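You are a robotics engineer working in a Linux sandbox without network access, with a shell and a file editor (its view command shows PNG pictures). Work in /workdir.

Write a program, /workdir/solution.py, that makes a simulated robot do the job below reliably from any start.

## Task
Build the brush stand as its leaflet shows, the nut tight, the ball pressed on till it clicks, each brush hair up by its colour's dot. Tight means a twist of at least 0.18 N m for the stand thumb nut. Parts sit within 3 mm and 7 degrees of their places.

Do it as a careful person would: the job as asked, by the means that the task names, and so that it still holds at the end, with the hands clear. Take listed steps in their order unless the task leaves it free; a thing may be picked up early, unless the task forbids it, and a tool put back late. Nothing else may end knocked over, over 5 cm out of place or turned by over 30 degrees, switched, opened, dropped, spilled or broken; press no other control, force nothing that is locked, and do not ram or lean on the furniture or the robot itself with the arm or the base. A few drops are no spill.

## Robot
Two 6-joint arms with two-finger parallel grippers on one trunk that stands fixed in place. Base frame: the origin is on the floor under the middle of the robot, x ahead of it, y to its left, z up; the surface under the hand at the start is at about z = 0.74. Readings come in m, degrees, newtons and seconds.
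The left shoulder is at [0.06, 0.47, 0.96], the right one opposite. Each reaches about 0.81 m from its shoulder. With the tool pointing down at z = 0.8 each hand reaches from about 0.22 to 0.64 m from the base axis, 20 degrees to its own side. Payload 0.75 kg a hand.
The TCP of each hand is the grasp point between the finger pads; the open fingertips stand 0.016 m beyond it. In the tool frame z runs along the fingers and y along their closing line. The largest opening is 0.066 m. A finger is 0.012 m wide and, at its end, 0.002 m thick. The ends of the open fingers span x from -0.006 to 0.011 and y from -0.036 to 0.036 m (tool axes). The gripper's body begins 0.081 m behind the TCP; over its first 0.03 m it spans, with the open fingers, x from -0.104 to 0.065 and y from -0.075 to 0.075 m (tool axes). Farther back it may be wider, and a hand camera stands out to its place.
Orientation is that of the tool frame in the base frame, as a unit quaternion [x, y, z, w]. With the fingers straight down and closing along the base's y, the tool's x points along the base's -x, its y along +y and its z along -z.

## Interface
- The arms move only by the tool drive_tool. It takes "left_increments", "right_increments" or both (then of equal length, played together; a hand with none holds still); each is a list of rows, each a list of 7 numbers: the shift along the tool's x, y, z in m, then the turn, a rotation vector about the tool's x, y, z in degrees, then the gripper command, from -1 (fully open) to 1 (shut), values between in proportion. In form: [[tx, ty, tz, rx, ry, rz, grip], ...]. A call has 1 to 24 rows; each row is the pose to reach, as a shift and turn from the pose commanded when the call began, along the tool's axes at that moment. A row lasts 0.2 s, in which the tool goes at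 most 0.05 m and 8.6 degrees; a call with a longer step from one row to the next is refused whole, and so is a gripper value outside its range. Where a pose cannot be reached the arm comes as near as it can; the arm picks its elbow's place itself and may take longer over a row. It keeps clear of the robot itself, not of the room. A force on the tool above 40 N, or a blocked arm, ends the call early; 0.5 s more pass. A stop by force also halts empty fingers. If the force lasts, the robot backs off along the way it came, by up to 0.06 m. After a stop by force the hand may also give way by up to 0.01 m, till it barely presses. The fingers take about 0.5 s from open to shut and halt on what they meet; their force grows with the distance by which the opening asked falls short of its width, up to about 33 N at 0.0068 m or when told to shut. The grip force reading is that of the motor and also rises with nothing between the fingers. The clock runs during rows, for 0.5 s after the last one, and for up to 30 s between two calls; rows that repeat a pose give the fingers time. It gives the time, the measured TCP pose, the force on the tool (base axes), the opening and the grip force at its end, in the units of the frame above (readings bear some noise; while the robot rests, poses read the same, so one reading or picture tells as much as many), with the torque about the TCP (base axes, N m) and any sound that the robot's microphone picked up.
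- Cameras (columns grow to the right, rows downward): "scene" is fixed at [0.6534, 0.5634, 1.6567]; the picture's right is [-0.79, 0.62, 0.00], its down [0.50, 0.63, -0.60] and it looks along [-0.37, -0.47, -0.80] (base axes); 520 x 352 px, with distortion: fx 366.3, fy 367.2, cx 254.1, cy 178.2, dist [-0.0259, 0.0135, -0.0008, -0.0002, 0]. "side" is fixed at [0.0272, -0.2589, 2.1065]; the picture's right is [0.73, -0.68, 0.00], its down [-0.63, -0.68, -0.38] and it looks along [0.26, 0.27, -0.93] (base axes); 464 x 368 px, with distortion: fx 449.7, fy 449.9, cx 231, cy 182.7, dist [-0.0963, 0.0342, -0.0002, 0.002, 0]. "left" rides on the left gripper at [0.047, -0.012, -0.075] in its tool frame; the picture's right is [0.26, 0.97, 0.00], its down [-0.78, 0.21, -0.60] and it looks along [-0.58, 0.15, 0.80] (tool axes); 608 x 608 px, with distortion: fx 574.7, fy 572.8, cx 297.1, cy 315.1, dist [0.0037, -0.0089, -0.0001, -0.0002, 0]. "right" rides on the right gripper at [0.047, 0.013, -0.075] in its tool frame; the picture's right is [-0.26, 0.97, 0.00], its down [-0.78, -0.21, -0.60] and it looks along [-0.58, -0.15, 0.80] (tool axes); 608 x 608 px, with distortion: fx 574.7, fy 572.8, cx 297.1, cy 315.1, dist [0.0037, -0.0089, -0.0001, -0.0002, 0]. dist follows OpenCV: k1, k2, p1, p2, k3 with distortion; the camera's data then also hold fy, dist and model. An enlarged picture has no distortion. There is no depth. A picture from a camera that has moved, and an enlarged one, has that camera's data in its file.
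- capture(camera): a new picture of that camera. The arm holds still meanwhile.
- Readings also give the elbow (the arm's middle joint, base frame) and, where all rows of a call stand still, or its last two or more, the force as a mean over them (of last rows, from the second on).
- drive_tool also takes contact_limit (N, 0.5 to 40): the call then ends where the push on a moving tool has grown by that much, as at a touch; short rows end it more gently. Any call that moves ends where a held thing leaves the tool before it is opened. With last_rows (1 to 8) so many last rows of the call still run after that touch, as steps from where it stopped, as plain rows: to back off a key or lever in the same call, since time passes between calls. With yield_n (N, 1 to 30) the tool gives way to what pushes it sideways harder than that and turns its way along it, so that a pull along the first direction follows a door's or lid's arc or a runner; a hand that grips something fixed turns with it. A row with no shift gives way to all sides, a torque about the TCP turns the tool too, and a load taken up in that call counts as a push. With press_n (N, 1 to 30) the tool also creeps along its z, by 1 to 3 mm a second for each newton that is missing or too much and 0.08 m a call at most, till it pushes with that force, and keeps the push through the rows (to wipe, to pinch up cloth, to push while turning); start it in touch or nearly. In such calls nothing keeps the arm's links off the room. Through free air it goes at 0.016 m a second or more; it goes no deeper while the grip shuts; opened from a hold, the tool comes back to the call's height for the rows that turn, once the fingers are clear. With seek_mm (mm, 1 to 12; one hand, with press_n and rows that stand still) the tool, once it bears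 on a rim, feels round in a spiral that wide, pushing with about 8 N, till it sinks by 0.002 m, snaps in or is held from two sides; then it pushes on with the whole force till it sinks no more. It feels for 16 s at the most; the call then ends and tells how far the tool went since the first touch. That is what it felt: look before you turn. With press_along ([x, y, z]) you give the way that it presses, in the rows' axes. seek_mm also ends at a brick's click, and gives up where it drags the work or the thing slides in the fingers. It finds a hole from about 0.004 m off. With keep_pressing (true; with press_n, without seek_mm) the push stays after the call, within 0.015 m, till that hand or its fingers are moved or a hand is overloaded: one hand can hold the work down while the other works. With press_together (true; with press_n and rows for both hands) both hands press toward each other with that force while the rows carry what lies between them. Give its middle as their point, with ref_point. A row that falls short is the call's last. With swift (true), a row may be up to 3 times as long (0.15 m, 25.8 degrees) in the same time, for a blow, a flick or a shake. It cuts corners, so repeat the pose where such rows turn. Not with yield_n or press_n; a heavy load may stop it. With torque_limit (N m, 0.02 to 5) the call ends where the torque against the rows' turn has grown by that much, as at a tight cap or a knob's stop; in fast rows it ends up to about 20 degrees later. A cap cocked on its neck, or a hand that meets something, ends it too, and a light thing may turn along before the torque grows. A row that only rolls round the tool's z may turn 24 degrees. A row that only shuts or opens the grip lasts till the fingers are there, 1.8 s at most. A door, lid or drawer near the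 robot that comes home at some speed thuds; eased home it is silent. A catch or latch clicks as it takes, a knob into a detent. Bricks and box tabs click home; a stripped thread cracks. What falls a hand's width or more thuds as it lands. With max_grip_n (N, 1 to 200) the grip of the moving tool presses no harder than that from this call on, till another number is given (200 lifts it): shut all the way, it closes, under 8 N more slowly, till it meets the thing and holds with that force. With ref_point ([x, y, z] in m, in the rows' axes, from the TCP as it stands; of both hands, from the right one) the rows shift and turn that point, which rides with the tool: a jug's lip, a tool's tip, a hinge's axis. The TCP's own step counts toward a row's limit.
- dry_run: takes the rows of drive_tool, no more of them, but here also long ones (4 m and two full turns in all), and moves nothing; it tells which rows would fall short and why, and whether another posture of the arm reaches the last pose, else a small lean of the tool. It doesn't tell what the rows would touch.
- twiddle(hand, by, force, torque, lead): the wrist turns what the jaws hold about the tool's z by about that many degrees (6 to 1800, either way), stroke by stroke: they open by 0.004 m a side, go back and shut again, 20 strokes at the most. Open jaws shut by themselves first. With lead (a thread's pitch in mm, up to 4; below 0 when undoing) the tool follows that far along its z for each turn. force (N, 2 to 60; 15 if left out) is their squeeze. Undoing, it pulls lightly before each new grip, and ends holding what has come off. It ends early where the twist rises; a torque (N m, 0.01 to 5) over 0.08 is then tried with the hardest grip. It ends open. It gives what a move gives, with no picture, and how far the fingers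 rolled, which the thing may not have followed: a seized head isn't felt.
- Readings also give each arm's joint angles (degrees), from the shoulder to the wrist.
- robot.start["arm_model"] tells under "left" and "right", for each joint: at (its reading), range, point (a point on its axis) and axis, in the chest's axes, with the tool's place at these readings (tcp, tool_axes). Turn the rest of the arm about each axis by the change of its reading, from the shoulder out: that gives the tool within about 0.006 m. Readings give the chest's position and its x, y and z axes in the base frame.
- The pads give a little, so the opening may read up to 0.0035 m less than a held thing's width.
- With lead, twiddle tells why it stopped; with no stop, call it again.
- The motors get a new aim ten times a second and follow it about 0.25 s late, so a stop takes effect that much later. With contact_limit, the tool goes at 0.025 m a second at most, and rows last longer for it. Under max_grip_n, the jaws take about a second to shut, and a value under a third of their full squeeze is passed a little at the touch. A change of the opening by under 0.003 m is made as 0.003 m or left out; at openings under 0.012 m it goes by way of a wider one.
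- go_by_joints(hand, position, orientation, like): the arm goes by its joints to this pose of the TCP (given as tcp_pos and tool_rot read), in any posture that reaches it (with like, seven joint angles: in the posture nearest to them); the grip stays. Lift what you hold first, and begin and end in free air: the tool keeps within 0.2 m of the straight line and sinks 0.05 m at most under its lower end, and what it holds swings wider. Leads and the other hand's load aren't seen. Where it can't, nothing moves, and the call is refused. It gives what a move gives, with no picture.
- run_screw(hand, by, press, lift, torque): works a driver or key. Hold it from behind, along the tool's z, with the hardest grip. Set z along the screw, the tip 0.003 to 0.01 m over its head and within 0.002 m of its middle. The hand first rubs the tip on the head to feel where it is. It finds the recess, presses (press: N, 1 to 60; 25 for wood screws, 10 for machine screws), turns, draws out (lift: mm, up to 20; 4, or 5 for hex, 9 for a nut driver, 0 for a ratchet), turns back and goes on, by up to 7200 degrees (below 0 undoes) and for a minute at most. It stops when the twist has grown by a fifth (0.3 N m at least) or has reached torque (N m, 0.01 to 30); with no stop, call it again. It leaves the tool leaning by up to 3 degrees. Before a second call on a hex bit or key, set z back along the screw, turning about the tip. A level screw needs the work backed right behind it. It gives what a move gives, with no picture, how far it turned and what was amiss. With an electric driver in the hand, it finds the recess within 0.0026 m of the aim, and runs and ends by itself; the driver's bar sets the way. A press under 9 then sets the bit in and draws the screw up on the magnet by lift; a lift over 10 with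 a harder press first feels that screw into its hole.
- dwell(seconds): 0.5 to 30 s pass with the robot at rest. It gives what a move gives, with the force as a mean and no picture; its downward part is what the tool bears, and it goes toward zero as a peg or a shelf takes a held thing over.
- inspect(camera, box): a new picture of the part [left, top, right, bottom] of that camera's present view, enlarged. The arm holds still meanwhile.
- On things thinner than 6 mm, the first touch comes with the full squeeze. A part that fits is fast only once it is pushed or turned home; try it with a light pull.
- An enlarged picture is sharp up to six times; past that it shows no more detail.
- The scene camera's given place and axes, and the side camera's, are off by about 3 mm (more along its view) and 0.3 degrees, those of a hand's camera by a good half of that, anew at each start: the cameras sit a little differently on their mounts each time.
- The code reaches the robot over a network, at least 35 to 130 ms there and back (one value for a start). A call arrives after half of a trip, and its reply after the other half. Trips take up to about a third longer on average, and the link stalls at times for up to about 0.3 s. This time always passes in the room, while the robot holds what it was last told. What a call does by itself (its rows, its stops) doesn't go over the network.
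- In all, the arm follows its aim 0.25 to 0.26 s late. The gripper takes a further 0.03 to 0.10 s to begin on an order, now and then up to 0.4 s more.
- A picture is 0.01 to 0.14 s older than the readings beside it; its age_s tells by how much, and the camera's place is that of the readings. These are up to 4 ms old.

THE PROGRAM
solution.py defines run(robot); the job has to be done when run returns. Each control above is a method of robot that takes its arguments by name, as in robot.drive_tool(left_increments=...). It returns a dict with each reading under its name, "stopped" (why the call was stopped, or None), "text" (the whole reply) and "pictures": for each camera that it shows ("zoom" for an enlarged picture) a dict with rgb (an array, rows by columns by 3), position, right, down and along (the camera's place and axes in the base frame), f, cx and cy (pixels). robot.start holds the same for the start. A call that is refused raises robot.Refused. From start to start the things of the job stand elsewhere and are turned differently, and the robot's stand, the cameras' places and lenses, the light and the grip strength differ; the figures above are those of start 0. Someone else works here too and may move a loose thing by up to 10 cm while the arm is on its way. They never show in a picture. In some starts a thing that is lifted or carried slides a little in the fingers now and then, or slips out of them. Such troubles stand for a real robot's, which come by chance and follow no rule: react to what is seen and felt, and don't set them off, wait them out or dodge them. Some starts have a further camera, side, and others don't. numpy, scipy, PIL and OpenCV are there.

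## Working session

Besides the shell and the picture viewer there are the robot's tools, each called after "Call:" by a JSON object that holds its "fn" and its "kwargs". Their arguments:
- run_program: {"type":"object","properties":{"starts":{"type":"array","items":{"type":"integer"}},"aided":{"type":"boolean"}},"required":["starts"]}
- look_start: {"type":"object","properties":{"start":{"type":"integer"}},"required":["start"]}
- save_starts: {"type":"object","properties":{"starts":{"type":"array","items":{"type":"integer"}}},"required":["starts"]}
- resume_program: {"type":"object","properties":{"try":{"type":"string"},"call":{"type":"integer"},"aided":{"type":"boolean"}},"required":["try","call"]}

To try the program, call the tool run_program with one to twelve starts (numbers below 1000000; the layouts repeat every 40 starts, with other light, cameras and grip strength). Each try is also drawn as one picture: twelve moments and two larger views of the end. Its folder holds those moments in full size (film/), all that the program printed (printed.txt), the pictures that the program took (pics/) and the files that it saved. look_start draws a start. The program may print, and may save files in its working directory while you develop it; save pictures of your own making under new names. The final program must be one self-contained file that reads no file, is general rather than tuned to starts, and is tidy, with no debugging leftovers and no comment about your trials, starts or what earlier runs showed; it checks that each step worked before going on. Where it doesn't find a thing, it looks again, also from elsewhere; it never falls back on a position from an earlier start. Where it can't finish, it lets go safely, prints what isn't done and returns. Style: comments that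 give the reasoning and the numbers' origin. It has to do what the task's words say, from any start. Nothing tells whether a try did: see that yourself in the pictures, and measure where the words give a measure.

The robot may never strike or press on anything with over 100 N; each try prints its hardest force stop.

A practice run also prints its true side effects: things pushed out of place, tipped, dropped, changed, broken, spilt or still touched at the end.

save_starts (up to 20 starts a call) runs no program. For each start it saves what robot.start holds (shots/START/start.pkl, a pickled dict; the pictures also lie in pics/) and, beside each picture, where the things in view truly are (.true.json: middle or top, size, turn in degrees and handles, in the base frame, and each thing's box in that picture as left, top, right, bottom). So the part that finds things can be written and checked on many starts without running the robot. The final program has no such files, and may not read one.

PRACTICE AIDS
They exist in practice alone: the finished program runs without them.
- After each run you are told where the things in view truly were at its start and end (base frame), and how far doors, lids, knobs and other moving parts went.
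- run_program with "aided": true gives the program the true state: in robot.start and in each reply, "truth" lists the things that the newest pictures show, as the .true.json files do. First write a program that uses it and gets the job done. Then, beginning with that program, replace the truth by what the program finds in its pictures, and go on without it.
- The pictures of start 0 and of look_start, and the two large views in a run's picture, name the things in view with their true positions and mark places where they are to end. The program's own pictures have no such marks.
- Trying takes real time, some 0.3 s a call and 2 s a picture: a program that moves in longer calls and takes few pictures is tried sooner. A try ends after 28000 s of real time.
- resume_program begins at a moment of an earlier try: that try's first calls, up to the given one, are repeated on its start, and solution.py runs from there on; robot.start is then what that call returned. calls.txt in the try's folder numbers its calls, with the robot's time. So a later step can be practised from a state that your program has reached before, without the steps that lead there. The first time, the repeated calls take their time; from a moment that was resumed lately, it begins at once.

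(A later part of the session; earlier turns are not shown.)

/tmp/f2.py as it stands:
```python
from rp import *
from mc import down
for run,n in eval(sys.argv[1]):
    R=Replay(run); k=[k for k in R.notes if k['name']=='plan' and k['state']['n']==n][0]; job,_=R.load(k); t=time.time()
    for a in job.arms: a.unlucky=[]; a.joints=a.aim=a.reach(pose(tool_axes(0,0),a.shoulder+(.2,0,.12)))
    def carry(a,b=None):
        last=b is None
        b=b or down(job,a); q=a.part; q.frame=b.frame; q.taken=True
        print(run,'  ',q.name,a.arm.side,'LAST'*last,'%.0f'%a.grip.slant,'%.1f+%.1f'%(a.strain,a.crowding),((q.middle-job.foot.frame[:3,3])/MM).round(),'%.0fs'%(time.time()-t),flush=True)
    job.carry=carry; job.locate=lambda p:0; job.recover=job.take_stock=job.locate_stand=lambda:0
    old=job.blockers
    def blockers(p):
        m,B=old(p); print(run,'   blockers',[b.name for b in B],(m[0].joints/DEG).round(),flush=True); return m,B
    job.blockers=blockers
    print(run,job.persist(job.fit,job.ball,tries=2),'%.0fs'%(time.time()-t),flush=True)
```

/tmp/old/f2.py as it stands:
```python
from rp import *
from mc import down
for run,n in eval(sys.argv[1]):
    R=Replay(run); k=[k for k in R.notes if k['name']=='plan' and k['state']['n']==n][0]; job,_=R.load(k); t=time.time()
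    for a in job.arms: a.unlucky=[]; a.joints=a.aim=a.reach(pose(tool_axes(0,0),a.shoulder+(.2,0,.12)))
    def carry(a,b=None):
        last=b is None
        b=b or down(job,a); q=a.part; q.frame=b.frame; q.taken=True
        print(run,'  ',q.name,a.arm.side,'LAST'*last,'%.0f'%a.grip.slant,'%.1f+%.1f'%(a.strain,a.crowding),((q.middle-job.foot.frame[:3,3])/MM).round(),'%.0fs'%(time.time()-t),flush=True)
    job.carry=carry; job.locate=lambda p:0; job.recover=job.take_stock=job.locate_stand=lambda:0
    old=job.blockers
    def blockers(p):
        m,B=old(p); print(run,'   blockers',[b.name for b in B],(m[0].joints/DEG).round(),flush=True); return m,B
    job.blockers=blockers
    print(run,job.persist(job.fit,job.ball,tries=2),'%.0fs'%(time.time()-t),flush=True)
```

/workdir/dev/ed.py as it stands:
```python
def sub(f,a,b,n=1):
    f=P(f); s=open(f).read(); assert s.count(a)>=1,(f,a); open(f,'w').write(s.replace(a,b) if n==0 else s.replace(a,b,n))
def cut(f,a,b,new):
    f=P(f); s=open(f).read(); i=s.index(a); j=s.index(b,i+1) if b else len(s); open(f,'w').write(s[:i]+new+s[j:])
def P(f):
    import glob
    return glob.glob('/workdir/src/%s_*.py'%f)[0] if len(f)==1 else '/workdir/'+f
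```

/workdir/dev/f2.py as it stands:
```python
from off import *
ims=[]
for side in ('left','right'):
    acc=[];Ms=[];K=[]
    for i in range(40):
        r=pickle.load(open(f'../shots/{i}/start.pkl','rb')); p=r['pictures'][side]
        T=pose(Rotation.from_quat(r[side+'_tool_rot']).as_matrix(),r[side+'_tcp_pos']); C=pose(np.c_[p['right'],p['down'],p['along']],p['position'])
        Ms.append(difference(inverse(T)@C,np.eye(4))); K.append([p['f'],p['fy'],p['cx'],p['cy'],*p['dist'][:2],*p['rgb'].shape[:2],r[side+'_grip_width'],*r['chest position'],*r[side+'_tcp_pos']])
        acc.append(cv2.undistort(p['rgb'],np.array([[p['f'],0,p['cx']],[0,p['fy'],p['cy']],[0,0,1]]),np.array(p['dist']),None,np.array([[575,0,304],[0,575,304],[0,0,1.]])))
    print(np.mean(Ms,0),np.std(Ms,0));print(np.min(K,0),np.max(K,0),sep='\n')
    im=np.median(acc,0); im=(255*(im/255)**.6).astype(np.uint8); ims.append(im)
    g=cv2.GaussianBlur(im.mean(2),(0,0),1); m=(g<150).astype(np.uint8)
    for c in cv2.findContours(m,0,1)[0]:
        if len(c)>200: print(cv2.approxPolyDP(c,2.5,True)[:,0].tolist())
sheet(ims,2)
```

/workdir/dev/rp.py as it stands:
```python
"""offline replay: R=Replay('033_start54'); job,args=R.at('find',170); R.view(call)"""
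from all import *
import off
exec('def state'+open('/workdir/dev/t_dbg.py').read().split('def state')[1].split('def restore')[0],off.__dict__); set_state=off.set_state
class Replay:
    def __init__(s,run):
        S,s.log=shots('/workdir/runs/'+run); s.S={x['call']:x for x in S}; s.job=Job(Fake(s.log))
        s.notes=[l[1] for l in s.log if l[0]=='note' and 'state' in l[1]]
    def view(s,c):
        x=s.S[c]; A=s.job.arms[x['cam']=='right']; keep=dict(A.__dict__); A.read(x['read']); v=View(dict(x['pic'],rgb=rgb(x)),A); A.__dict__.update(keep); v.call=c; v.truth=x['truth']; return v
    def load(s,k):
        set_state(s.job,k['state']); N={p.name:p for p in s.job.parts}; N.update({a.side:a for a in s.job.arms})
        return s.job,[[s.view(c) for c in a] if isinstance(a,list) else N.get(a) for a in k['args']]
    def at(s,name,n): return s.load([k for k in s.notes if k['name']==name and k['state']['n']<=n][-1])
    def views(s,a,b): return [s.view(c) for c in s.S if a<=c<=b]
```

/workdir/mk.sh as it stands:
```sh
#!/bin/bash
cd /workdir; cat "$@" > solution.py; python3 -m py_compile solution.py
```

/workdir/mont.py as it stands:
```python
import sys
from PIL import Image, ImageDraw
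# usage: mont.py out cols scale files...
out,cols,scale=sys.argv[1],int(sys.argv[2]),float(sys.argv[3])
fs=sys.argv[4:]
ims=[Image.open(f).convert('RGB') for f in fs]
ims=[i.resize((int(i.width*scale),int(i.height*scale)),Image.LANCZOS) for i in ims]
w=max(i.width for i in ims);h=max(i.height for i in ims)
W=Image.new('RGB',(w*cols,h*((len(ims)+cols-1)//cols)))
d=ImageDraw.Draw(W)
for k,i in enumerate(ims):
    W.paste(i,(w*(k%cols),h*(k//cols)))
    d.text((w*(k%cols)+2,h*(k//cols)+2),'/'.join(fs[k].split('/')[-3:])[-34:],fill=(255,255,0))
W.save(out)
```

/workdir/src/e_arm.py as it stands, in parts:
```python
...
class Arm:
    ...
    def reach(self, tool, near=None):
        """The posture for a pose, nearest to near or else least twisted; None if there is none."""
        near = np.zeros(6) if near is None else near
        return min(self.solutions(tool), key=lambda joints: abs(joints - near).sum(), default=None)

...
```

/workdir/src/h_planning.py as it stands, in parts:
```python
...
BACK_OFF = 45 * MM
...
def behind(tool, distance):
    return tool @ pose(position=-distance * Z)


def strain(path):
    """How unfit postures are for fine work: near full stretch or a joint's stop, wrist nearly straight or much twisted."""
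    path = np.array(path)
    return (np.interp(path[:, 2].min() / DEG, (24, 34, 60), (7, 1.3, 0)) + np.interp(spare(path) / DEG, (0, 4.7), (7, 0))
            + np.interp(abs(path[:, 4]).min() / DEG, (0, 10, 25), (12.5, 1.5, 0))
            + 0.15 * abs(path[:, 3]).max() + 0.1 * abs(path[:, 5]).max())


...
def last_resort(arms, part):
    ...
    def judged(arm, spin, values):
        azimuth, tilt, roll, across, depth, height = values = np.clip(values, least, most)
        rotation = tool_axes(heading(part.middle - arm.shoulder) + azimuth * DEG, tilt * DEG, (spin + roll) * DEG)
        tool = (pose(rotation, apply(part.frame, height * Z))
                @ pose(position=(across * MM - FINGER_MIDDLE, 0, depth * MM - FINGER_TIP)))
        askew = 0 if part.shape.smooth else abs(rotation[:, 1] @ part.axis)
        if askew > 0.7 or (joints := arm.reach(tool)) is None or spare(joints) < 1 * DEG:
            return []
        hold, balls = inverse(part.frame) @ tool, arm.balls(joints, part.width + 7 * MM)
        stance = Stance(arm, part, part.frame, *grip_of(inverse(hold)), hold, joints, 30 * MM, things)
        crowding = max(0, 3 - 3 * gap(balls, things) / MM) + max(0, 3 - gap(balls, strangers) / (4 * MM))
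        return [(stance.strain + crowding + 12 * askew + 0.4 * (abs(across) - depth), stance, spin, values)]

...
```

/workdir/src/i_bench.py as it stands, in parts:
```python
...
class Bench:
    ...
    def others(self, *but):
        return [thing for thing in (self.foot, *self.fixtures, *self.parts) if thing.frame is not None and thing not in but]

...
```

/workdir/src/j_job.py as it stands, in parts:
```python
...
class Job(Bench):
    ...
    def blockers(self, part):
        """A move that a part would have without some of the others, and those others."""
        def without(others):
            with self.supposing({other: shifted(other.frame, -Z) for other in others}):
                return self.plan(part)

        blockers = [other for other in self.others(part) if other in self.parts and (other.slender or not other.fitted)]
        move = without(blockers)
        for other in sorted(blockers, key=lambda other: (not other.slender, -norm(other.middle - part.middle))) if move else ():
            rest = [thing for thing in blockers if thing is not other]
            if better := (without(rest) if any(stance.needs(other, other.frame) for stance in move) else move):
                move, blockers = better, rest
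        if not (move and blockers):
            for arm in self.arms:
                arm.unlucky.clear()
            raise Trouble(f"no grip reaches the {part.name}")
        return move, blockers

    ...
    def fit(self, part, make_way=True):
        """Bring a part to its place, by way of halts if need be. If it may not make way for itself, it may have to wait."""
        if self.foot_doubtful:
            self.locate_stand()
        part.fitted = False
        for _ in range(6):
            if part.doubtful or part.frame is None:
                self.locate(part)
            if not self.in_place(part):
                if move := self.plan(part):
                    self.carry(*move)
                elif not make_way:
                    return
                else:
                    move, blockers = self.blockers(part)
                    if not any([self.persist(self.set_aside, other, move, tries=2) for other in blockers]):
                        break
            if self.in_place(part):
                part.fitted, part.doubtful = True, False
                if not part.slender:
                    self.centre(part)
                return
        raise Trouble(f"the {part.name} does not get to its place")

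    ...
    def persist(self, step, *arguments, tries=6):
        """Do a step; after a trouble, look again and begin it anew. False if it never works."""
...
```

```bash
cd /workdir; cat /tmp/k1.txt; pkill -f f2.py; cat > /tmp/e.py <<'E'
from ed import *
sub('j','''        """A move that a part would have without some of the others, and those others."""''',
'''        """A move that a part would have without some of the others, and those others; it may turn out that none are."""''')
sub('j','''        if not (move and blockers):
''','''        if not move:
''')
sub('j','''                    if not any([self.persist(self.set_aside, other, move, tries=2) for other in blockers]):
''','''                    if not blockers:
                        self.carry(*move)
                    elif not any([self.persist(self.set_aside, other, move, tries=2) for other in blockers]):
''')
sub('j','''        """A move that a part would have without some of the others, and those others; it may turn out that none are."""''',
'''        """A move that a part would have without the other loose ones, and those of them, if any, that are in its way."""''')
sub('h','''            return []
        hold, balls = inverse''','''            return []
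        if (back := arm.reach(behind(tool, BACK_OFF), joints)) is None:
            return []
        hold, balls = inverse''')
sub('h','''        return [(stance.strain + crowding + 12''','''        effort = stance.strain + strain([joints, back]) - strain([joints])
        return [(effort + crowding + 12''')
E
./py /tmp/e.py; (timeout 420 ./py /tmp/f2.py "[('054_start245',789),('049_start165',829)]" > /tmp/k1.txt 2>&1 &); timeout 420 ./py /tmp/f2.py "[('047_start125',819),('045_start85',793)]" > /tmp/k2.txt 2>&1; cat /tmp/k1.txt /tmp/k2.txt | cut -c1-200
```

```text
047_start125    blockers ['orange brush', 'red brush'] [ 34.  68.  51. -42.  11.  63.]
047_start125    orange brush right  50 0.4+0.0 [-14. -37. 144.] 61s
054_start245    blockers ['white brush', 'orange brush', 'red brush'] [32. 68. 46. -0. 17. -8.]
054_start245    red brush right  30 0.2+0.7 [-16. -37. 144.] 77s
054_start245    yellow brush right  50 0.4+0.0 [-37.  16. 144.] 90s
054_start245    white brush right  40 0.3+0.0 [  10. -338.   97.] 94s
054_start245    orange brush right  50 0.4+0.0 [-37. -15. 144.] 100s
054_start245    ball right LAST 157 4.5+3.1 [-151.   86.   11.] 108s
054_start245    ball left  60 0.3+2.1 [-147.  -64.   10.] 111s
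054_start245    ball left  45 0.4+0.0 [  0.   0. 149.] 112s
054_start245 True 112s
049_start165    blockers ['white brush', 'orange brush', 'red brush'] [32. 68. 46. -1. 17. -3.]
049_start165    white brush right  30 0.2+1.9 [-16. -36. 144.] 62s
049_start165    orange brush right  50 0.4+0.0 [-36.  16. 144.] 67s
049_start165    red brush right  40 0.3+2.1 [-37. -14. 144.] 69s
049_start165    ball right LAST 157 4.3+3.0 [-150.   86.   11.] 77s
049_start165    ball left  60 0.3+2.1 [-146.  -64.   10.] 81s
049_start165    ball left  45 0.4+0.0 [  0.   0. 149.] 82s
049_start165 True 82s
047_start125    blockers ['white brush', 'orange brush', 'red brush'] [32. 68. 46. -1. 16.  0.]
047_start125    yellow brush right  50 0.3+0.0 [-37. -16. 144.] 71s
047_start125    white brush right  40 0.3+0.0 [   8. -337.   97.] 74s
047_start125    orange brush right  50 0.3+0.1 [-14. -37. 144.] 79s
047_start125    black brush left  80 0.7+0.0 [ 37.  16. 144.] 109s
047_start125    purple brush right  90 0.0+1.7 [ 37. -14. 144.] 123s
047_start125    red brush right  30 0.2+0.0 [   4. -172.   97.] 127s
047_start125    ball right LAST 158 4.3+3.2 [-146. -153.   11.] 135s
047_start125    ball left  60 0.3+2.1 [-149.  -63.   10.] 139s
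047_start125    ball left  45 0.4+0.0 [  0.   0. 149.] 140s
047_start125 True 140s
045_start85    blockers ['white brush', 'orange brush', 'red brush'] [32. 68. 46. -1. 17. -3.]
045_start85    yellow brush right  50 0.3+0.0 [-37. -16. 144.] 72s
045_start85    white brush right  40 0.3+0.0 [   8. -337.   97.] 75s
045_start85    orange brush right  50 0.3+0.1 [-14. -37. 144.] 81s
045_start85    black brush left  80 0.7+0.0 [ 37.  16. 144.] 111s
045_start85    purple brush right  90 0.0+1.6 [ 37. -14. 144.] 125s
045_start85    red brush right  30 0.2+0.0 [   4. -172.   97.] 129s
045_start85    ball right LAST 158 4.3+3.3 [-146. -153.   11.] 137s
045_start85    ball left  60 0.3+2.1 [-148.  -63.   10.] 141s
045_start85    ball left  45 0.4+0.0 [  0.   0. 149.] 142s
045_start85 True 142s
```

```bash
cd /workdir; pkill -f f2.py; ./mk.sh src/*.py; cp solution.py solution_v3.py; cp -r src src_bak_1835; diff solution_v2.py solution.py; python3 -m pyflakes solution.py 2>&1 | head; free -m | head -2
```

```text
679c679,680
<     balls += [(-38, 0, -114, 15), (-68, 0, -120, 28), (-90, 0, -112, 28)]
---
>     # The notch between the fingers' rail and the bracket counts as filled, for a brush could catch in it.
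>     balls += [(-45, 0, -108, 24), (-68, 0, -120, 28), (-90, 0, -112, 28)]
794c795
<         tool, elbow, wrist, _ = links(joints + self.errors[:6])
---
>         tool, elbow, wrist, axes = links(joints + self.errors[:6])
798c799,801
<         limbs = np.vstack([np.linspace(0.6 * elbow, elbow, 3), np.linspace(elbow, wrist, 10)])
---
>         # The housing of the motor that rolls the forearm stands 49 mm out to one side, and tapers towards the wrist.
>         motor = wrist - MM * np.array([(90, 29), (60, 29), (28, 14)]) @ (axes[3], self.sign * axes[4])
>         limbs = np.vstack([np.linspace(0.6 * elbow, elbow, 3), np.linspace(elbow, wrist, 10), motor])
800c803,808
<         return np.c_[points, np.r_[hand[:, 3], [0.045] * 3, [0.032] * 10]]
---
>         return np.c_[points, np.r_[hand[:, 3], [0.045] * 3, [0.032] * 10, [0.03] * 3]]
> 
>     def body_room(self, joints):
>         """How far the arm is from anything, leaving out the fingers, which are meant to touch."""
>         balls = self.balls(joints)
>         return gap(balls[balls[:, 3] > 0], self.obstacles())
945c953,958
<         self.follow(path, **options)
---
>         # A correction can lead out of the room that was planned. The balls overstate the body by about 4 mm.
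>         least, lag = min(self.body_room(self.joints) - 1 * MM, -4 * MM), self.joints - self.aim
>         free = list(itertools.takewhile(lambda joints: self.body_room(joints + lag) > least, path))
>         self.follow(free, **options)
>         if len(free) < len(path):
>             raise Trouble(f"there is no room for the {self.side} hand")
1738a1752,1753
>         if (back := arm.reach(behind(tool, BACK_OFF), joints)) is None:
>             return []
1742c1757,1758
<         return [(stance.strain + crowding + 12 * askew + 0.4 * (abs(across) - depth), stance, spin, values)]
---
>         effort = stance.strain + strain([joints, back]) - strain([joints])
>         return [(effort + crowding + 12 * askew + 0.4 * (abs(across) - depth), stance, spin, values)]
2056c2072,2073
<         doubt, axes = [*doubt, lean, lean, 5 * DEG], None
---
>         # The ball's outline tells nothing of its spin, and a spin that drifted would swing the hand round with it.
>         doubt, axes = [*doubt, lean, lean, lean if part is self.ball else 5 * DEG], None
2228c2245
<         """A move that a part would have without some of the others, and those others."""
---
>         """A move that a part would have without the other loose ones, and those of them, if any, that are in its way."""
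2239c2256
<         if not (move and blockers):
---
>         if not move:
2490c2507,2509
<                     if not any([self.persist(self.set_aside, other, move, tries=2) for other in blockers]):
---
>                     if not blockers:
>                         self.carry(*move)
>                     elif not any([self.persist(self.set_aside, other, move, tries=2) for other in blockers]):
2642a2662,2663
>             # Backing off frees the fingers, but for the rest of the hand it may well be the wrong way.
>             balls = arm.balls(arm.joints)
2644c2665
<                 if arm.load or gap(arm.balls(arm.joints), self.obstacles()) < 15 * MM:
---
>                 if arm.load or gap(balls[balls[:, 3] == 0], self.obstacles()) < 15 * MM:
python3.13: No module named pyflakes
               total        used        free      shared  buff/cache   available
Mem:            3984         455        3341          13         483        3528
```

Call:
{"fn": "run_program", "kwargs": {"starts": [5005,5012,5007,5025,5020,5028,5015,5002]}}

```text
start 5005: the program ran to its end; ended at 2660 s after 1478 calls; force stops 0; side effects: none; picture: runs/066_start5005/film.png
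truly, at the start (base frame, m): brush stand foot middle [0.516, 0.065, 0.825], turned -89.0 degrees; drip dish middle [0.407, 0.238, 0.76], turned -89.0 degrees; short sleeve middle [0.623, -0.146, 0.759], turned 137.0 degrees; socket disc middle [0.338, 0.368, 0.763], turned 11.0 degrees; long sleeve middle [0.636, 0.217, 0.769], turned 34.0 degrees; guide disc middle [0.569, 0.391, 0.761], turned 82.0 degrees; fibre washer middle [0.375, 0.108, 0.761], turned -89.0 degrees; red-handled brush middle [0.522, -0.164, 0.847], turned -89.0 degrees; orange-handled brush middle [0.433, -0.222, 0.847], turned -89.0 degrees; yellow-handled brush middle [0.522, -0.274, 0.847], turned -89.0 degrees; green-handled brush middle [0.431, -0.109, 0.847], turned -89.0 degrees; blue-handled brush middle [0.434, -0.273, 0.847], turned -89.0 degrees; purple-handled brush middle [0.521, -0.108, 0.847], turned -89.0 degrees; black-handled brush middle [0.432, -0.165, 0.847], turned -89.0 degrees; white-handled brush middle [0.521, -0.218, 0.847], turned -89.0 degrees; stand thumb nut middle [0.376, 0.043, 0.759], turned -89.0 degrees
truly, at the end (base frame, m): brush stand foot middle [0.514, 0.064, 0.825], turned -89.0 degrees; drip dish middle [0.514, 0.064, 0.774], turned -90.0 degrees; short sleeve middle [0.514, 0.065, 0.789], turned 76.0 degrees; socket disc middle [0.514, 0.064, 0.807], turned -90.0 degrees; long sleeve middle [0.514, 0.065, 0.835], turned 12.0 degrees; guide disc middle [0.514, 0.064, 0.861], turned 1.0 degrees; fibre washer middle [0.514, 0.065, 0.871], turned -155.0 degrees; red-handled brush middle [0.552, 0.051, 0.893], turned 169.0 degrees; orange-handled brush middle [0.529, 0.027, 0.893], turned -25.0 degrees; yellow-handled brush middle [0.499, 0.027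, 0.893], turned -140.0 degrees; green-handled brush middle [0.477, 0.049, 0.893], turned -10.0 degrees; blue-handled brush middle [0.477, 0.08, 0.893], turned -129.0 degrees; purple-handled brush middle [0.498, 0.101, 0.893], turned -137.0 degrees; black-handled brush middle [0.529, 0.102, 0.893], turned -100.0 degrees; white-handled brush middle [0.551, 0.08, 0.893], turned -31.0 degrees; stand thumb nut middle [0.514, 0.064, 0.88], turned 155.0 degrees
The nut took a twist of 0.25 N m.
The brush stand is built.

start 5012: the program ran to its end; ended at 2825 s after 1535 calls; force stops 0; side effects: none; picture: runs/066_start5012/film.png
truly, at the start (base frame, m): brush stand foot middle [0.465, 0.06, 0.825], turned -90.0 degrees; drip dish middle [0.36, 0.235, 0.76], turned -90.0 degrees; short sleeve middle [0.608, -0.01, 0.747], turned -21.0 degrees; socket disc middle [0.318, 0.412, 0.763], turned 88.0 degrees; long sleeve middle [0.591, 0.029, 0.769], turned -91.0 degrees; guide disc middle [0.517, 0.357, 0.761], turned -179.0 degrees; fibre washer middle [0.325, 0.105, 0.761], turned -90.0 degrees; red-handled brush middle [0.467, -0.168, 0.847], turned -90.0 degrees; orange-handled brush middle [0.377, -0.225, 0.847], turned -90.0 degrees; yellow-handled brush middle [0.465, -0.279, 0.847], turned -90.0 degrees; green-handled brush middle [0.377, -0.113, 0.847], turned -90.0 degrees; blue-handled brush middle [0.377, -0.277, 0.847], turned -90.0 degrees; purple-handled brush middle [0.467, -0.113, 0.847], turned -90.0 degrees; black-handled brush middle [0.377, -0.169, 0.847], turned -90.0 degrees; white-handled brush middle [0.465, -0.223, 0.847], turned -90.0 degrees; stand thumb nut middle [0.325, 0.04, 0.759], turned -90.0 degrees
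truly, at the end (base frame, m): brush stand foot middle [0.465, 0.059, 0.825], turned -90.0 degrees; drip dish middle [0.465, 0.059, 0.774], turned -92.0 degrees; short sleeve middle [0.465, 0.059, 0.789], turned -68.0 degrees; socket disc middle [0.465, 0.06, 0.807], turned -1.0 degrees; long sleeve middle [0.465, 0.06, 0.835], turned -109.0 degrees; guide disc middle [0.465, 0.06, 0.861], turned 180.0 degrees; fibre washer middle [0.465, 0.059, 0.871], turned -133.0 degrees; red-handled brush middle [0.501, 0.043, 0.894], turned -160.0 degrees; orange-handled brush middle [0.48, 0.022, 0.894], turned -22.0 degrees; yellow-handled brush middle [0.449, 0.024, 0.894], turned -141.0 degrees; green-handled brush middle [0.428, 0.045, 0.894], turned -142.0 degrees; blue-handled brush middle [0.428, 0.075, 0.893], turned -31.0 degrees; purple-handled brush middle [0.45, 0.097, 0.893], turned -41.0 degrees; black-handled brush middle [0.481, 0.096, 0.893], turned -40.0 degrees; white-handled brush middle [0.502, 0.075, 0.894], turned 180.0 degrees; stand thumb nut middle [0.465, 0.059, 0.88], turned -158.0 degrees
Trouble: the thumb nut is not where it should be
The nut took a twist of 0.37 N m.
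Trouble: no free way for the right arm
Trouble: no free way for the right arm
Trouble: no free way for the right arm
The brush stand is built.

start 5007: the program ran to its end; ended at 2532 s after 1471 calls; force stops 0; side effects: none; picture: runs/066_start5007/film.png
truly, at the start (base frame, m): brush stand foot middle [0.518, -0.007, 0.825], turned -90.0 degrees; drip dish middle [0.414, 0.169, 0.76], turned -90.0 degrees; short sleeve middle [0.608, -0.179, 0.759], turned 154.0 degrees; socket disc middle [0.349, 0.329, 0.763], turned 97.0 degrees; long sleeve middle [0.674, -0.115, 0.752], turned 93.0 degrees; guide disc middle [0.599, 0.308, 0.761], turned 59.0 degrees; fibre washer middle [0.378, 0.039, 0.761], turned -90.0 degrees; red-handled brush middle [0.518, -0.236, 0.847], turned -90.0 degrees; orange-handled brush middle [0.428, -0.292, 0.847], turned -91.0 degrees; yellow-handled brush middle [0.515, -0.347, 0.847], turned -90.0 degrees; green-handled brush middle [0.429, -0.179, 0.847], turned -91.0 degrees; blue-handled brush middle [0.427, -0.343, 0.847], turned -90.0 degrees; purple-handled brush middle [0.519, -0.18, 0.847], turned -90.0 degrees; black-handled brush middle [0.428, -0.235, 0.847], turned -90.0 degrees; white-handled brush middle [0.516, -0.29, 0.847], turned -90.0 degrees; stand thumb nut middle [0.378, -0.026, 0.759], turned -90.0 degrees
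truly, at the end (base frame, m): brush stand foot middle [0.517, -0.009, 0.825], turned -91.0 degrees; drip dish middle [0.517, -0.009, 0.774], turned -90.0 degrees; short sleeve middle [0.517, -0.01, 0.789], turned -178.0 degrees; socket disc middle [0.517, -0.008, 0.807], turned 88.0 degrees; long sleeve middle [0.517, -0.008, 0.835], turned 178.0 degrees; guide disc middle [0.517, -0.008, 0.861], turned -1.0 degrees; fibre washer middle [0.517, -0.008, 0.871], turned -74.0 degrees; red-handled brush middle [0.553, -0.024, 0.894], turned -41.0 degrees; orange-handled brush middle [0.532, -0.045, 0.894], turned -31.0 degrees; yellow-handled brush middle [0.501, -0.044, 0.894], turned -122.0 degrees; green-handled brush middle [0.48, -0.023, 0.894], turned -130.0 degrees; blue-handled brush middle [0.48, 0.008, 0.894], turned -130.0 degrees; purple-handled brush middle [0.502, 0.029, 0.893], turned -10.0 degrees; black-handled brush middle [0.533, 0.029, 0.893], turned -40.0 degrees; white-handled brush middle [0.554, 0.007, 0.893], turned -30.0 degrees; stand thumb nut middle [0.517, -0.009, 0.88], turned 145.0 degrees
Trouble: the purple brush is in the way
Trouble: the purple brush is in the way
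Trouble: the long sleeve does not get to its place
Trouble: the long sleeve is not where it should be
The nut took a twist of 0.29 N m.
Trouble: the stand has moved
The brush stand is built.

start 5025: the program ran to its end; ended at 3979 s after 2364 calls; force stops 0; side effects: none; picture: runs/066_start5025/film.png
truly, at the start (base frame, m): brush stand foot middle [0.565, 0.06, 0.825], turned -90.0 degrees; drip dish middle [0.46, 0.235, 0.76], turned -90.0 degrees; short sleeve middle [0.556, 0.396, 0.759], turned -153.0 degrees; socket disc middle [0.451, 0.441, 0.763], turned 101.0 degrees; long sleeve middle [0.582, -0.06, 0.769], turned 31.0 degrees; guide disc middle [0.667, 0.259, 0.761], turned -123.0 degrees; fibre washer middle [0.425, 0.105, 0.761], turned -90.0 degrees; red-handled brush middle [0.567, -0.168, 0.847], turned -90.0 degrees; orange-handled brush middle [0.477, -0.225, 0.847], turned -90.0 degrees; yellow-handled brush middle [0.564, -0.279, 0.847], turned -90.0 degrees; green-handled brush middle [0.477, -0.113, 0.847], turned -90.0 degrees; blue-handled brush middle [0.477, -0.277, 0.847], turned -90.0 degrees; purple-handled brush middle [0.567, -0.113, 0.847], turned -90.0 degrees; black-handled brush middle [0.477, -0.169, 0.847], turned -90.0 degrees; white-handled brush middle [0.565, -0.223, 0.847], turned -90.0 degrees; stand thumb nut middle [0.425, 0.04, 0.759], turned -90.0 degrees
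truly, at the end (base frame, m): brush stand foot middle [0.566, 0.06, 0.825], turned -90.0 degrees; drip dish middle [0.566, 0.059, 0.774], turned -90.0 degrees; short sleeve middle [0.566, 0.059, 0.789], turned 126.0 degrees; socket disc middle [0.566, 0.06, 0.807], turned 1.0 degrees; long sleeve middle [0.566, 0.059, 0.835], turned 32.0 degrees; guide disc middle [0.566, 0.06, 0.861], turned -179.0 degrees; fibre washer middle [0.566, 0.059, 0.872], turned -140.0 degrees; red-handled brush middle [0.603, 0.045, 0.894], turned -18.0 degrees; orange-handled brush middle [0.582, 0.023, 0.894], turned -53.0 degrees; yellow-handled brush middle [0.551, 0.022, 0.894], turned -109.0 degrees; green-handled brush middle [0.529, 0.044, 0.894], turned -43.0 degrees; blue-handled brush middle [0.529, 0.074, 0.893], turned -59.0 degrees; purple-handled brush middle [0.55, 0.096, 0.893], turned -80.0 degrees; black-handled brush middle [0.58, 0.097, 0.894], turned -67.0 degrees; white-handled brush middle [0.603, 0.076, 0.894], turned -31.0 degrees; stand thumb nut middle [0.566, 0.06, 0.88], turned -113.0 degrees
The nut took a twist of 0.25 N m.
Trouble: something holds the left arm back
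The brush stand is built.

start 5020: the program ran to its end; ended at 2502 s after 1506 calls; force stops 0; side effects: none; picture: runs/066_start5020/film.png
truly, at the start (base frame, m): brush stand foot middle [0.505, 0.061, 0.825], turned -90.0 degrees; drip dish middle [0.4, 0.236, 0.76], turned -90.0 degrees; short sleeve middle [0.559, 0.181, 0.759], turned 139.0 degrees; socket disc middle [0.416, 0.451, 0.763], turned 30.0 degrees; long sleeve middle [0.61, 0.127, 0.769], turned 38.0 degrees; guide disc middle [0.584, 0.327, 0.761], turned -133.0 degrees; fibre washer middle [0.365, 0.106, 0.761], turned -90.0 degrees; red-handled brush middle [0.507, -0.166, 0.847], turned -90.0 degrees; orange-handled brush middle [0.417, -0.224, 0.847], turned -90.0 degrees; yellow-handled brush middle [0.504, -0.278, 0.847], turned -90.0 degrees; green-handled brush middle [0.417, -0.112, 0.847], turned -90.0 degrees; blue-handled brush middle [0.417, -0.276, 0.847], turned -90.0 degrees; purple-handled brush middle [0.507, -0.112, 0.847], turned -90.0 degrees; black-handled brush middle [0.417, -0.168, 0.847], turned -90.0 degrees; white-handled brush middle [0.505, -0.222, 0.847], turned -90.0 degrees; stand thumb nut middle [0.38, 0.008, 0.759], turned 25.0 degrees
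truly, at the end (base frame, m): brush stand foot middle [0.504, 0.061, 0.825], turned -90.0 degrees; drip dish middle [0.504, 0.06, 0.774], turned -92.0 degrees; short sleeve middle [0.504, 0.059, 0.789], turned 137.0 degrees; socket disc middle [0.504, 0.061, 0.807], turned -91.0 degrees; long sleeve middle [0.504, 0.061, 0.835], turned 25.0 degrees; guide disc middle [0.504, 0.061, 0.861], turned 179.0 degrees; fibre washer middle [0.504, 0.061, 0.871], turned -156.0 degrees; red-handled brush middle [0.541, 0.045, 0.894], turned -110.0 degrees; orange-handled brush middle [0.519, 0.024, 0.894], turned -20.0 degrees; yellow-handled brush middle [0.488, 0.024, 0.894], turned -144.0 degrees; green-handled brush middle [0.467, 0.046, 0.894], turned -150.0 degrees; blue-handled brush middle [0.468, 0.077, 0.893], turned -34.0 degrees; purple-handled brush middle [0.489, 0.098, 0.893], turned -153.0 degrees; black-handled brush middle [0.52, 0.097, 0.893], turned -101.0 degrees; white-handled brush middle [0.542, 0.076, 0.893], turned -26.0 degrees; stand thumb nut middle [0.504, 0.061, 0.88], turned -43.0 degrees
Trouble: stopped in row 5 (left hand): the held thing left the tool; the commanded pose is now the measured one
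The nut took a twist of 0.26 N m.
Trouble: something holds the right arm back
The brush stand is built.

start 5028: the program ran to its end; ended at 2115 s after 1300 calls; force stops 0; side effects: none; picture: runs/066_start5028/film.png
truly, at the start (base frame, m): brush stand foot middle [0.519, 0.149, 0.825], turned -91.0 degrees; drip dish middle [0.418, 0.326, 0.76], turned -91.0 degrees; short sleeve middle [0.598, -0.033, 0.759], turned 129.0 degrees; socket disc middle [0.38, 0.496, 0.763], turned 60.0 degrees; long sleeve middle [0.289, 0.387, 0.751], turned -92.0 degrees; guide disc middle [0.581, 0.437, 0.761], turned 34.0 degrees; fibre washer middle [0.38, 0.197, 0.761], turned -91.0 degrees; red-handled brush middle [0.516, -0.078, 0.847], turned -91.0 degrees; orange-handled brush middle [0.424, -0.134, 0.847], turned -91.0 degrees; yellow-handled brush middle [0.511, -0.19, 0.847], turned -91.0 degrees; green-handled brush middle [0.427, -0.022, 0.847], turned -91.0 degrees; blue-handled brush middle [0.423, -0.186, 0.847], turned -91.0 degrees; purple-handled brush middle [0.517, -0.024, 0.847], turned -91.0 degrees; black-handled brush middle [0.425, -0.078, 0.847], turned -91.0 degrees; white-handled brush middle [0.512, -0.134, 0.847], turned -91.0 degrees; stand thumb nut middle [0.378, 0.132, 0.759], turned -91.0 degrees
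truly, at the end (base frame, m): brush stand foot middle [0.518, 0.149, 0.825], turned -91.0 degrees; drip dish middle [0.519, 0.149, 0.774], turned -92.0 degrees; short sleeve middle [0.518, 0.149, 0.789], turned 146.0 degrees; socket disc middle [0.518, 0.149, 0.807], turned -93.0 degrees; long sleeve middle [0.518, 0.148, 0.835], turned 88.0 degrees; guide disc middle [0.518, 0.149, 0.861], turned -2.0 degrees; fibre washer middle [0.518, 0.149, 0.871], turned -126.0 degrees; red-handled brush middle [0.555, 0.132, 0.894], turned 9.0 degrees; orange-handled brush middle [0.532, 0.112, 0.894], turned -41.0 degrees; yellow-handled brush middle [0.502, 0.113, 0.894], turned -71.0 degrees; green-handled brush middle [0.481, 0.135, 0.893], turned -53.0 degrees; blue-handled brush middle [0.482, 0.166, 0.893], turned -90.0 degrees; purple-handled brush middle [0.504, 0.186, 0.893], turned -36.0 degrees; black-handled brush middle [0.535, 0.186, 0.893], turned -71.0 degrees; white-handled brush middle [0.556, 0.163, 0.893], turned -33.0 degrees; stand thumb nut middle [0.518, 0.149, 0.88], turned -169.0 degrees
The nut took a twist of 0.22 N m.
The brush stand is built.

start 5015: the program ran to its end; ended at 2220 s after 1352 calls; force stops 0; side effects: none; picture: runs/066_start5015/film.png
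truly, at the start (base frame, m): brush stand foot middle [0.505, 0.102, 0.825], turned -90.0 degrees; drip dish middle [0.384, 0.275, 0.76], turned 123.0 degrees; short sleeve middle [0.656, 0.182, 0.751], turned -87.0 degrees; socket disc middle [0.342, 0.462, 0.763], turned -171.0 degrees; long sleeve middle [0.567, 0.281, 0.769], turned -116.0 degrees; guide disc middle [0.577, 0.37, 0.761], turned -93.0 degrees; fibre washer middle [0.364, 0.147, 0.761], turned -90.0 degrees; red-handled brush middle [0.508, -0.125, 0.847], turned -90.0 degrees; orange-handled brush middle [0.418, -0.183, 0.847], turned -90.0 degrees; yellow-handled brush middle [0.507, -0.237, 0.847], turned -90.0 degrees; green-handled brush middle [0.418, -0.071, 0.847], turned -90.0 degrees; blue-handled brush middle [0.419, -0.235, 0.847], turned -90.0 degrees; purple-handled brush middle [0.508, -0.071, 0.847], turned -90.0 degrees; black-handled brush middle [0.418, -0.127, 0.847], turned -90.0 degrees; white-handled brush middle [0.506, -0.181, 0.847], turned -90.0 degrees; stand thumb nut middle [0.381, 0.064, 0.759], turned -135.0 degrees
truly, at the end (base frame, m): brush stand foot middle [0.503, 0.102, 0.825], turned -90.0 degrees; drip dish middle [0.503, 0.102, 0.774], turned 179.0 degrees; short sleeve middle [0.503, 0.102, 0.789], turned 25.0 degrees; socket disc middle [0.503, 0.102, 0.807], turned -92.0 degrees; long sleeve middle [0.504, 0.102, 0.835], turned -139.0 degrees; guide disc middle [0.503, 0.102, 0.861], turned -91.0 degrees; fibre washer middle [0.503, 0.102, 0.871], turned -135.0 degrees; red-handled brush middle [0.54, 0.086, 0.893], turned 19.0 degrees; orange-handled brush middle [0.518, 0.064, 0.894], turned -31.0 degrees; yellow-handled brush middle [0.487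, 0.066, 0.894], turned -132.0 degrees; green-handled brush middle [0.466, 0.088, 0.894], turned -140.0 degrees; blue-handled brush middle [0.467, 0.118, 0.893], turned -28.0 degrees; purple-handled brush middle [0.489, 0.141, 0.893], turned -34.0 degrees; black-handled brush middle [0.52, 0.139, 0.893], turned -30.0 degrees; white-handled brush middle [0.54, 0.116, 0.893], turned -31.0 degrees; stand thumb nut middle [0.503, 0.102, 0.88], turned 153.0 degrees
The nut took a twist of 0.23 N m.
The brush stand is built.

start 5002: the program ran to its end; ended at 2165 s after 1357 calls; force stops 0; side effects: none; picture: runs/066_start5002/film.png
truly, at the start (base frame, m): brush stand foot middle [0.471, 0.104, 0.825], turned -90.0 degrees; drip dish middle [0.349, 0.284, 0.76], turned 127.0 degrees; short sleeve middle [0.494, 0.26, 0.759], turned 7.0 degrees; socket disc middle [0.431, 0.467, 0.763], turned -73.0 degrees; long sleeve middle [0.246, 0.091, 0.751], turned 88.0 degrees; guide disc middle [0.578, 0.354, 0.761], turned 175.0 degrees; fibre washer middle [0.332, 0.15, 0.761], turned -90.0 degrees; red-handled brush middle [0.472, -0.124, 0.847], turned -90.0 degrees; orange-handled brush middle [0.381, -0.18, 0.847], turned -90.0 degrees; yellow-handled brush middle [0.468, -0.235, 0.847], turned -90.0 degrees; green-handled brush middle [0.382, -0.068, 0.847], turned -90.0 degrees; blue-handled brush middle [0.381, -0.232, 0.847], turned -90.0 degrees; purple-handled brush middle [0.472, -0.069, 0.847], turned -90.0 degrees; black-handled brush middle [0.381, -0.124, 0.847], turned -90.0 degrees; white-handled brush middle [0.469, -0.179, 0.847], turned -90.0 degrees; stand thumb nut middle [0.331, 0.085, 0.759], turned -90.0 degrees
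truly, at the end (base frame, m): brush stand foot middle [0.468, 0.103, 0.825], turned -91.0 degrees; drip dish middle [0.468, 0.103, 0.774], turned 89.0 degrees; socket disc middle [0.468, 0.103, 0.807], turned 179.0 degrees; long sleeve middle [0.468, 0.104, 0.835], turned 111.0 degrees; guide disc middle [0.469, 0.103, 0.861], turned 90.0 degrees; fibre washer middle [0.469, 0.104, 0.871], turned -113.0 degrees; red-handled brush middle [0.505, 0.088, 0.894], turned 19.0 degrees; orange-handled brush middle [0.484, 0.066, 0.894], turned -42.0 degrees; yellow-handled brush middle [0.452, 0.066, 0.893], turned -148.0 degrees; green-handled brush middle [0.432, 0.089, 0.893], turned -156.0 degrees; blue-handled brush middle [0.432, 0.119, 0.893], turned -29.0 degrees; purple-handled brush middle [0.453, 0.141, 0.893], turned -32.0 degrees; black-handled brush middle [0.484, 0.14, 0.893], turned -21.0 degrees; white-handled brush middle [0.506, 0.118, 0.893], turned -175.0 degrees; stand thumb nut middle [0.468, 0.103, 0.88], turned -176.0 degrees; ball knob middle [0.468, 0.103, 0.9], turned 28.0 degrees
The nut took a twist of 0.34 N m.
Trouble: the ball is not where it should be
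The brush stand is built.
```

```bash
cd /workdir; cmp solution.py solution_v3.py && echo "solution.py is v3"; ls runs | tail -9; cat ends.sh; cat /tmp/rec.py; ./ends.sh /tmp/e3.png runs/066_*
```

```text
solution.py is v3
065_start0
066_start5002
066_start5005
066_start5007
066_start5012
066_start5015
066_start5020
066_start5025
066_start5028
#!/bin/bash
# ends.sh out runs... : the last close-up of each run
out=$1; shift; fs=""
for r in "$@"; do fs="$fs $(ls $r/pics/*_zoom.png | awk -F/ '{split($NF,a,"_"); print a[1]+0, $0}' | sort -n | tail -1 | cut -d' ' -f2)"; done
python3 mont.py $out 4 0.5 $fs
import glob,sys,os,subprocess
fs=[]
for r in sorted(glob.glob(sys.argv[1])):
    calls=[l.split() for l in open(r+'/calls.txt')]
    pics=sorted(glob.glob(r+'/pics/*.png'),key=lambda f:int(os.path.basename(f).split('_')[0]))
    pics=[p for p in pics if not os.path.basename(p).startswith('000_')]
    shots=[int(c[0]) for c in calls if c[3] in('capture','inspect')]
    dw=[int(c[0]) for c in calls if c[3]=='dwell'][::2]
    print(r,len(pics),len(shots),dw)
    for d in dw:
        k=sum(s<d for s in shots)
        fs+=pics[k-2:k+2]
subprocess.run(['python3','mont.py','/tmp/e4.png','8','0.33']+fs)
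```

View /tmp/e3.png

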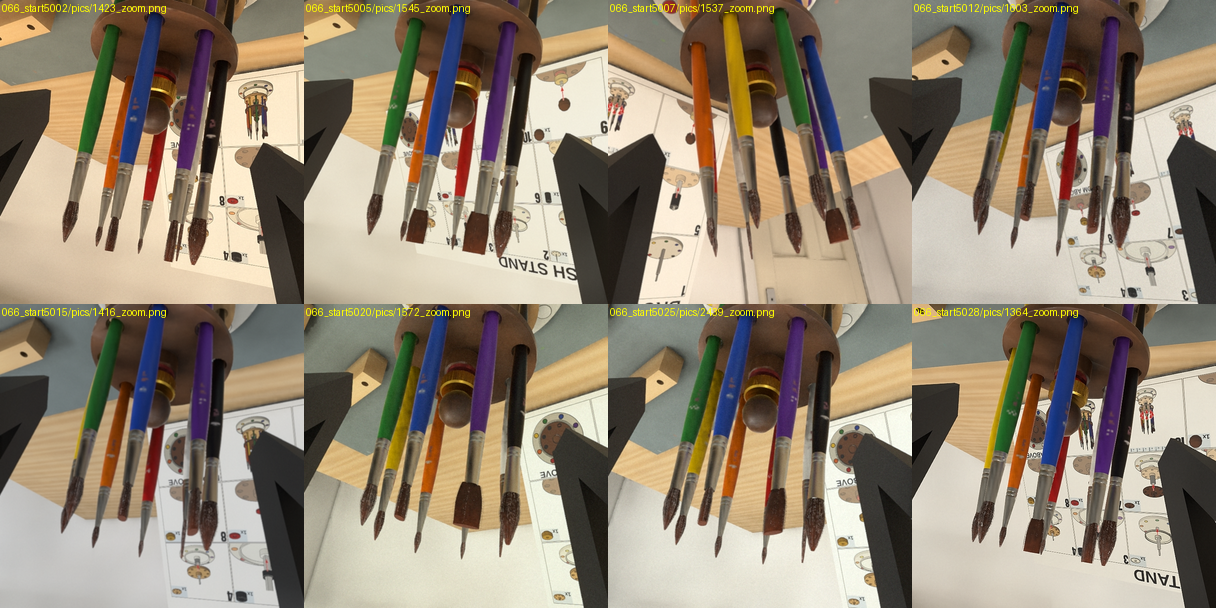

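```bash
cd /workdir; python3 /tmp/rec.py 'runs/066_start502[05]'
```

```text
runs/066_start5020 308 308 [329, 983]
runs/066_start5025 521 521 [1294]
```

View /tmp/e4.png

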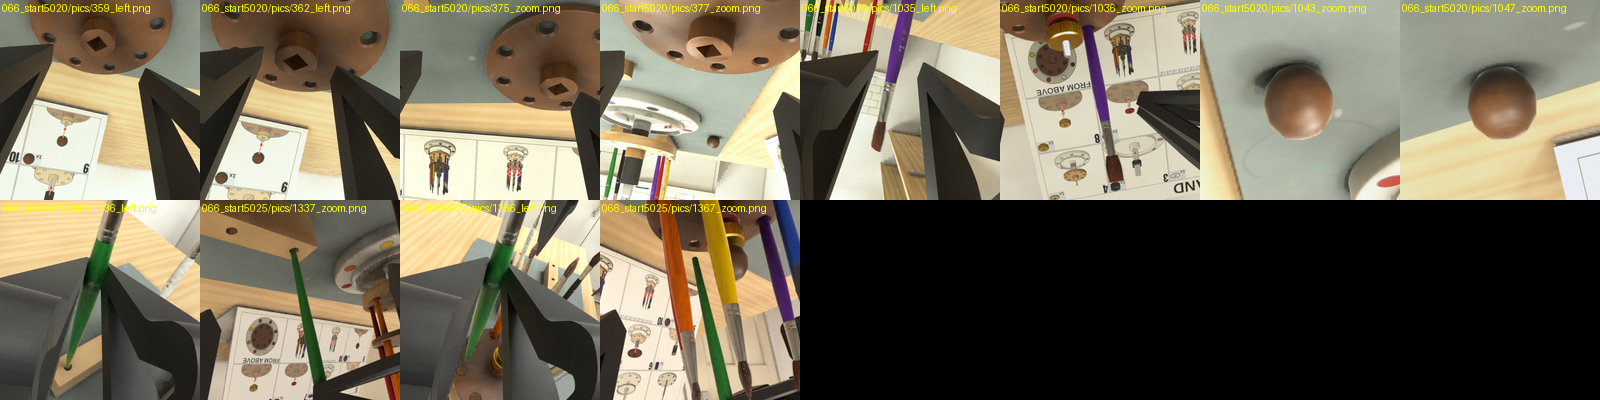

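```bash
cd /workdir; cmp solution.py solution_v3.py && echo "solution.py is v3"
```

```text
solution.py is v3
```

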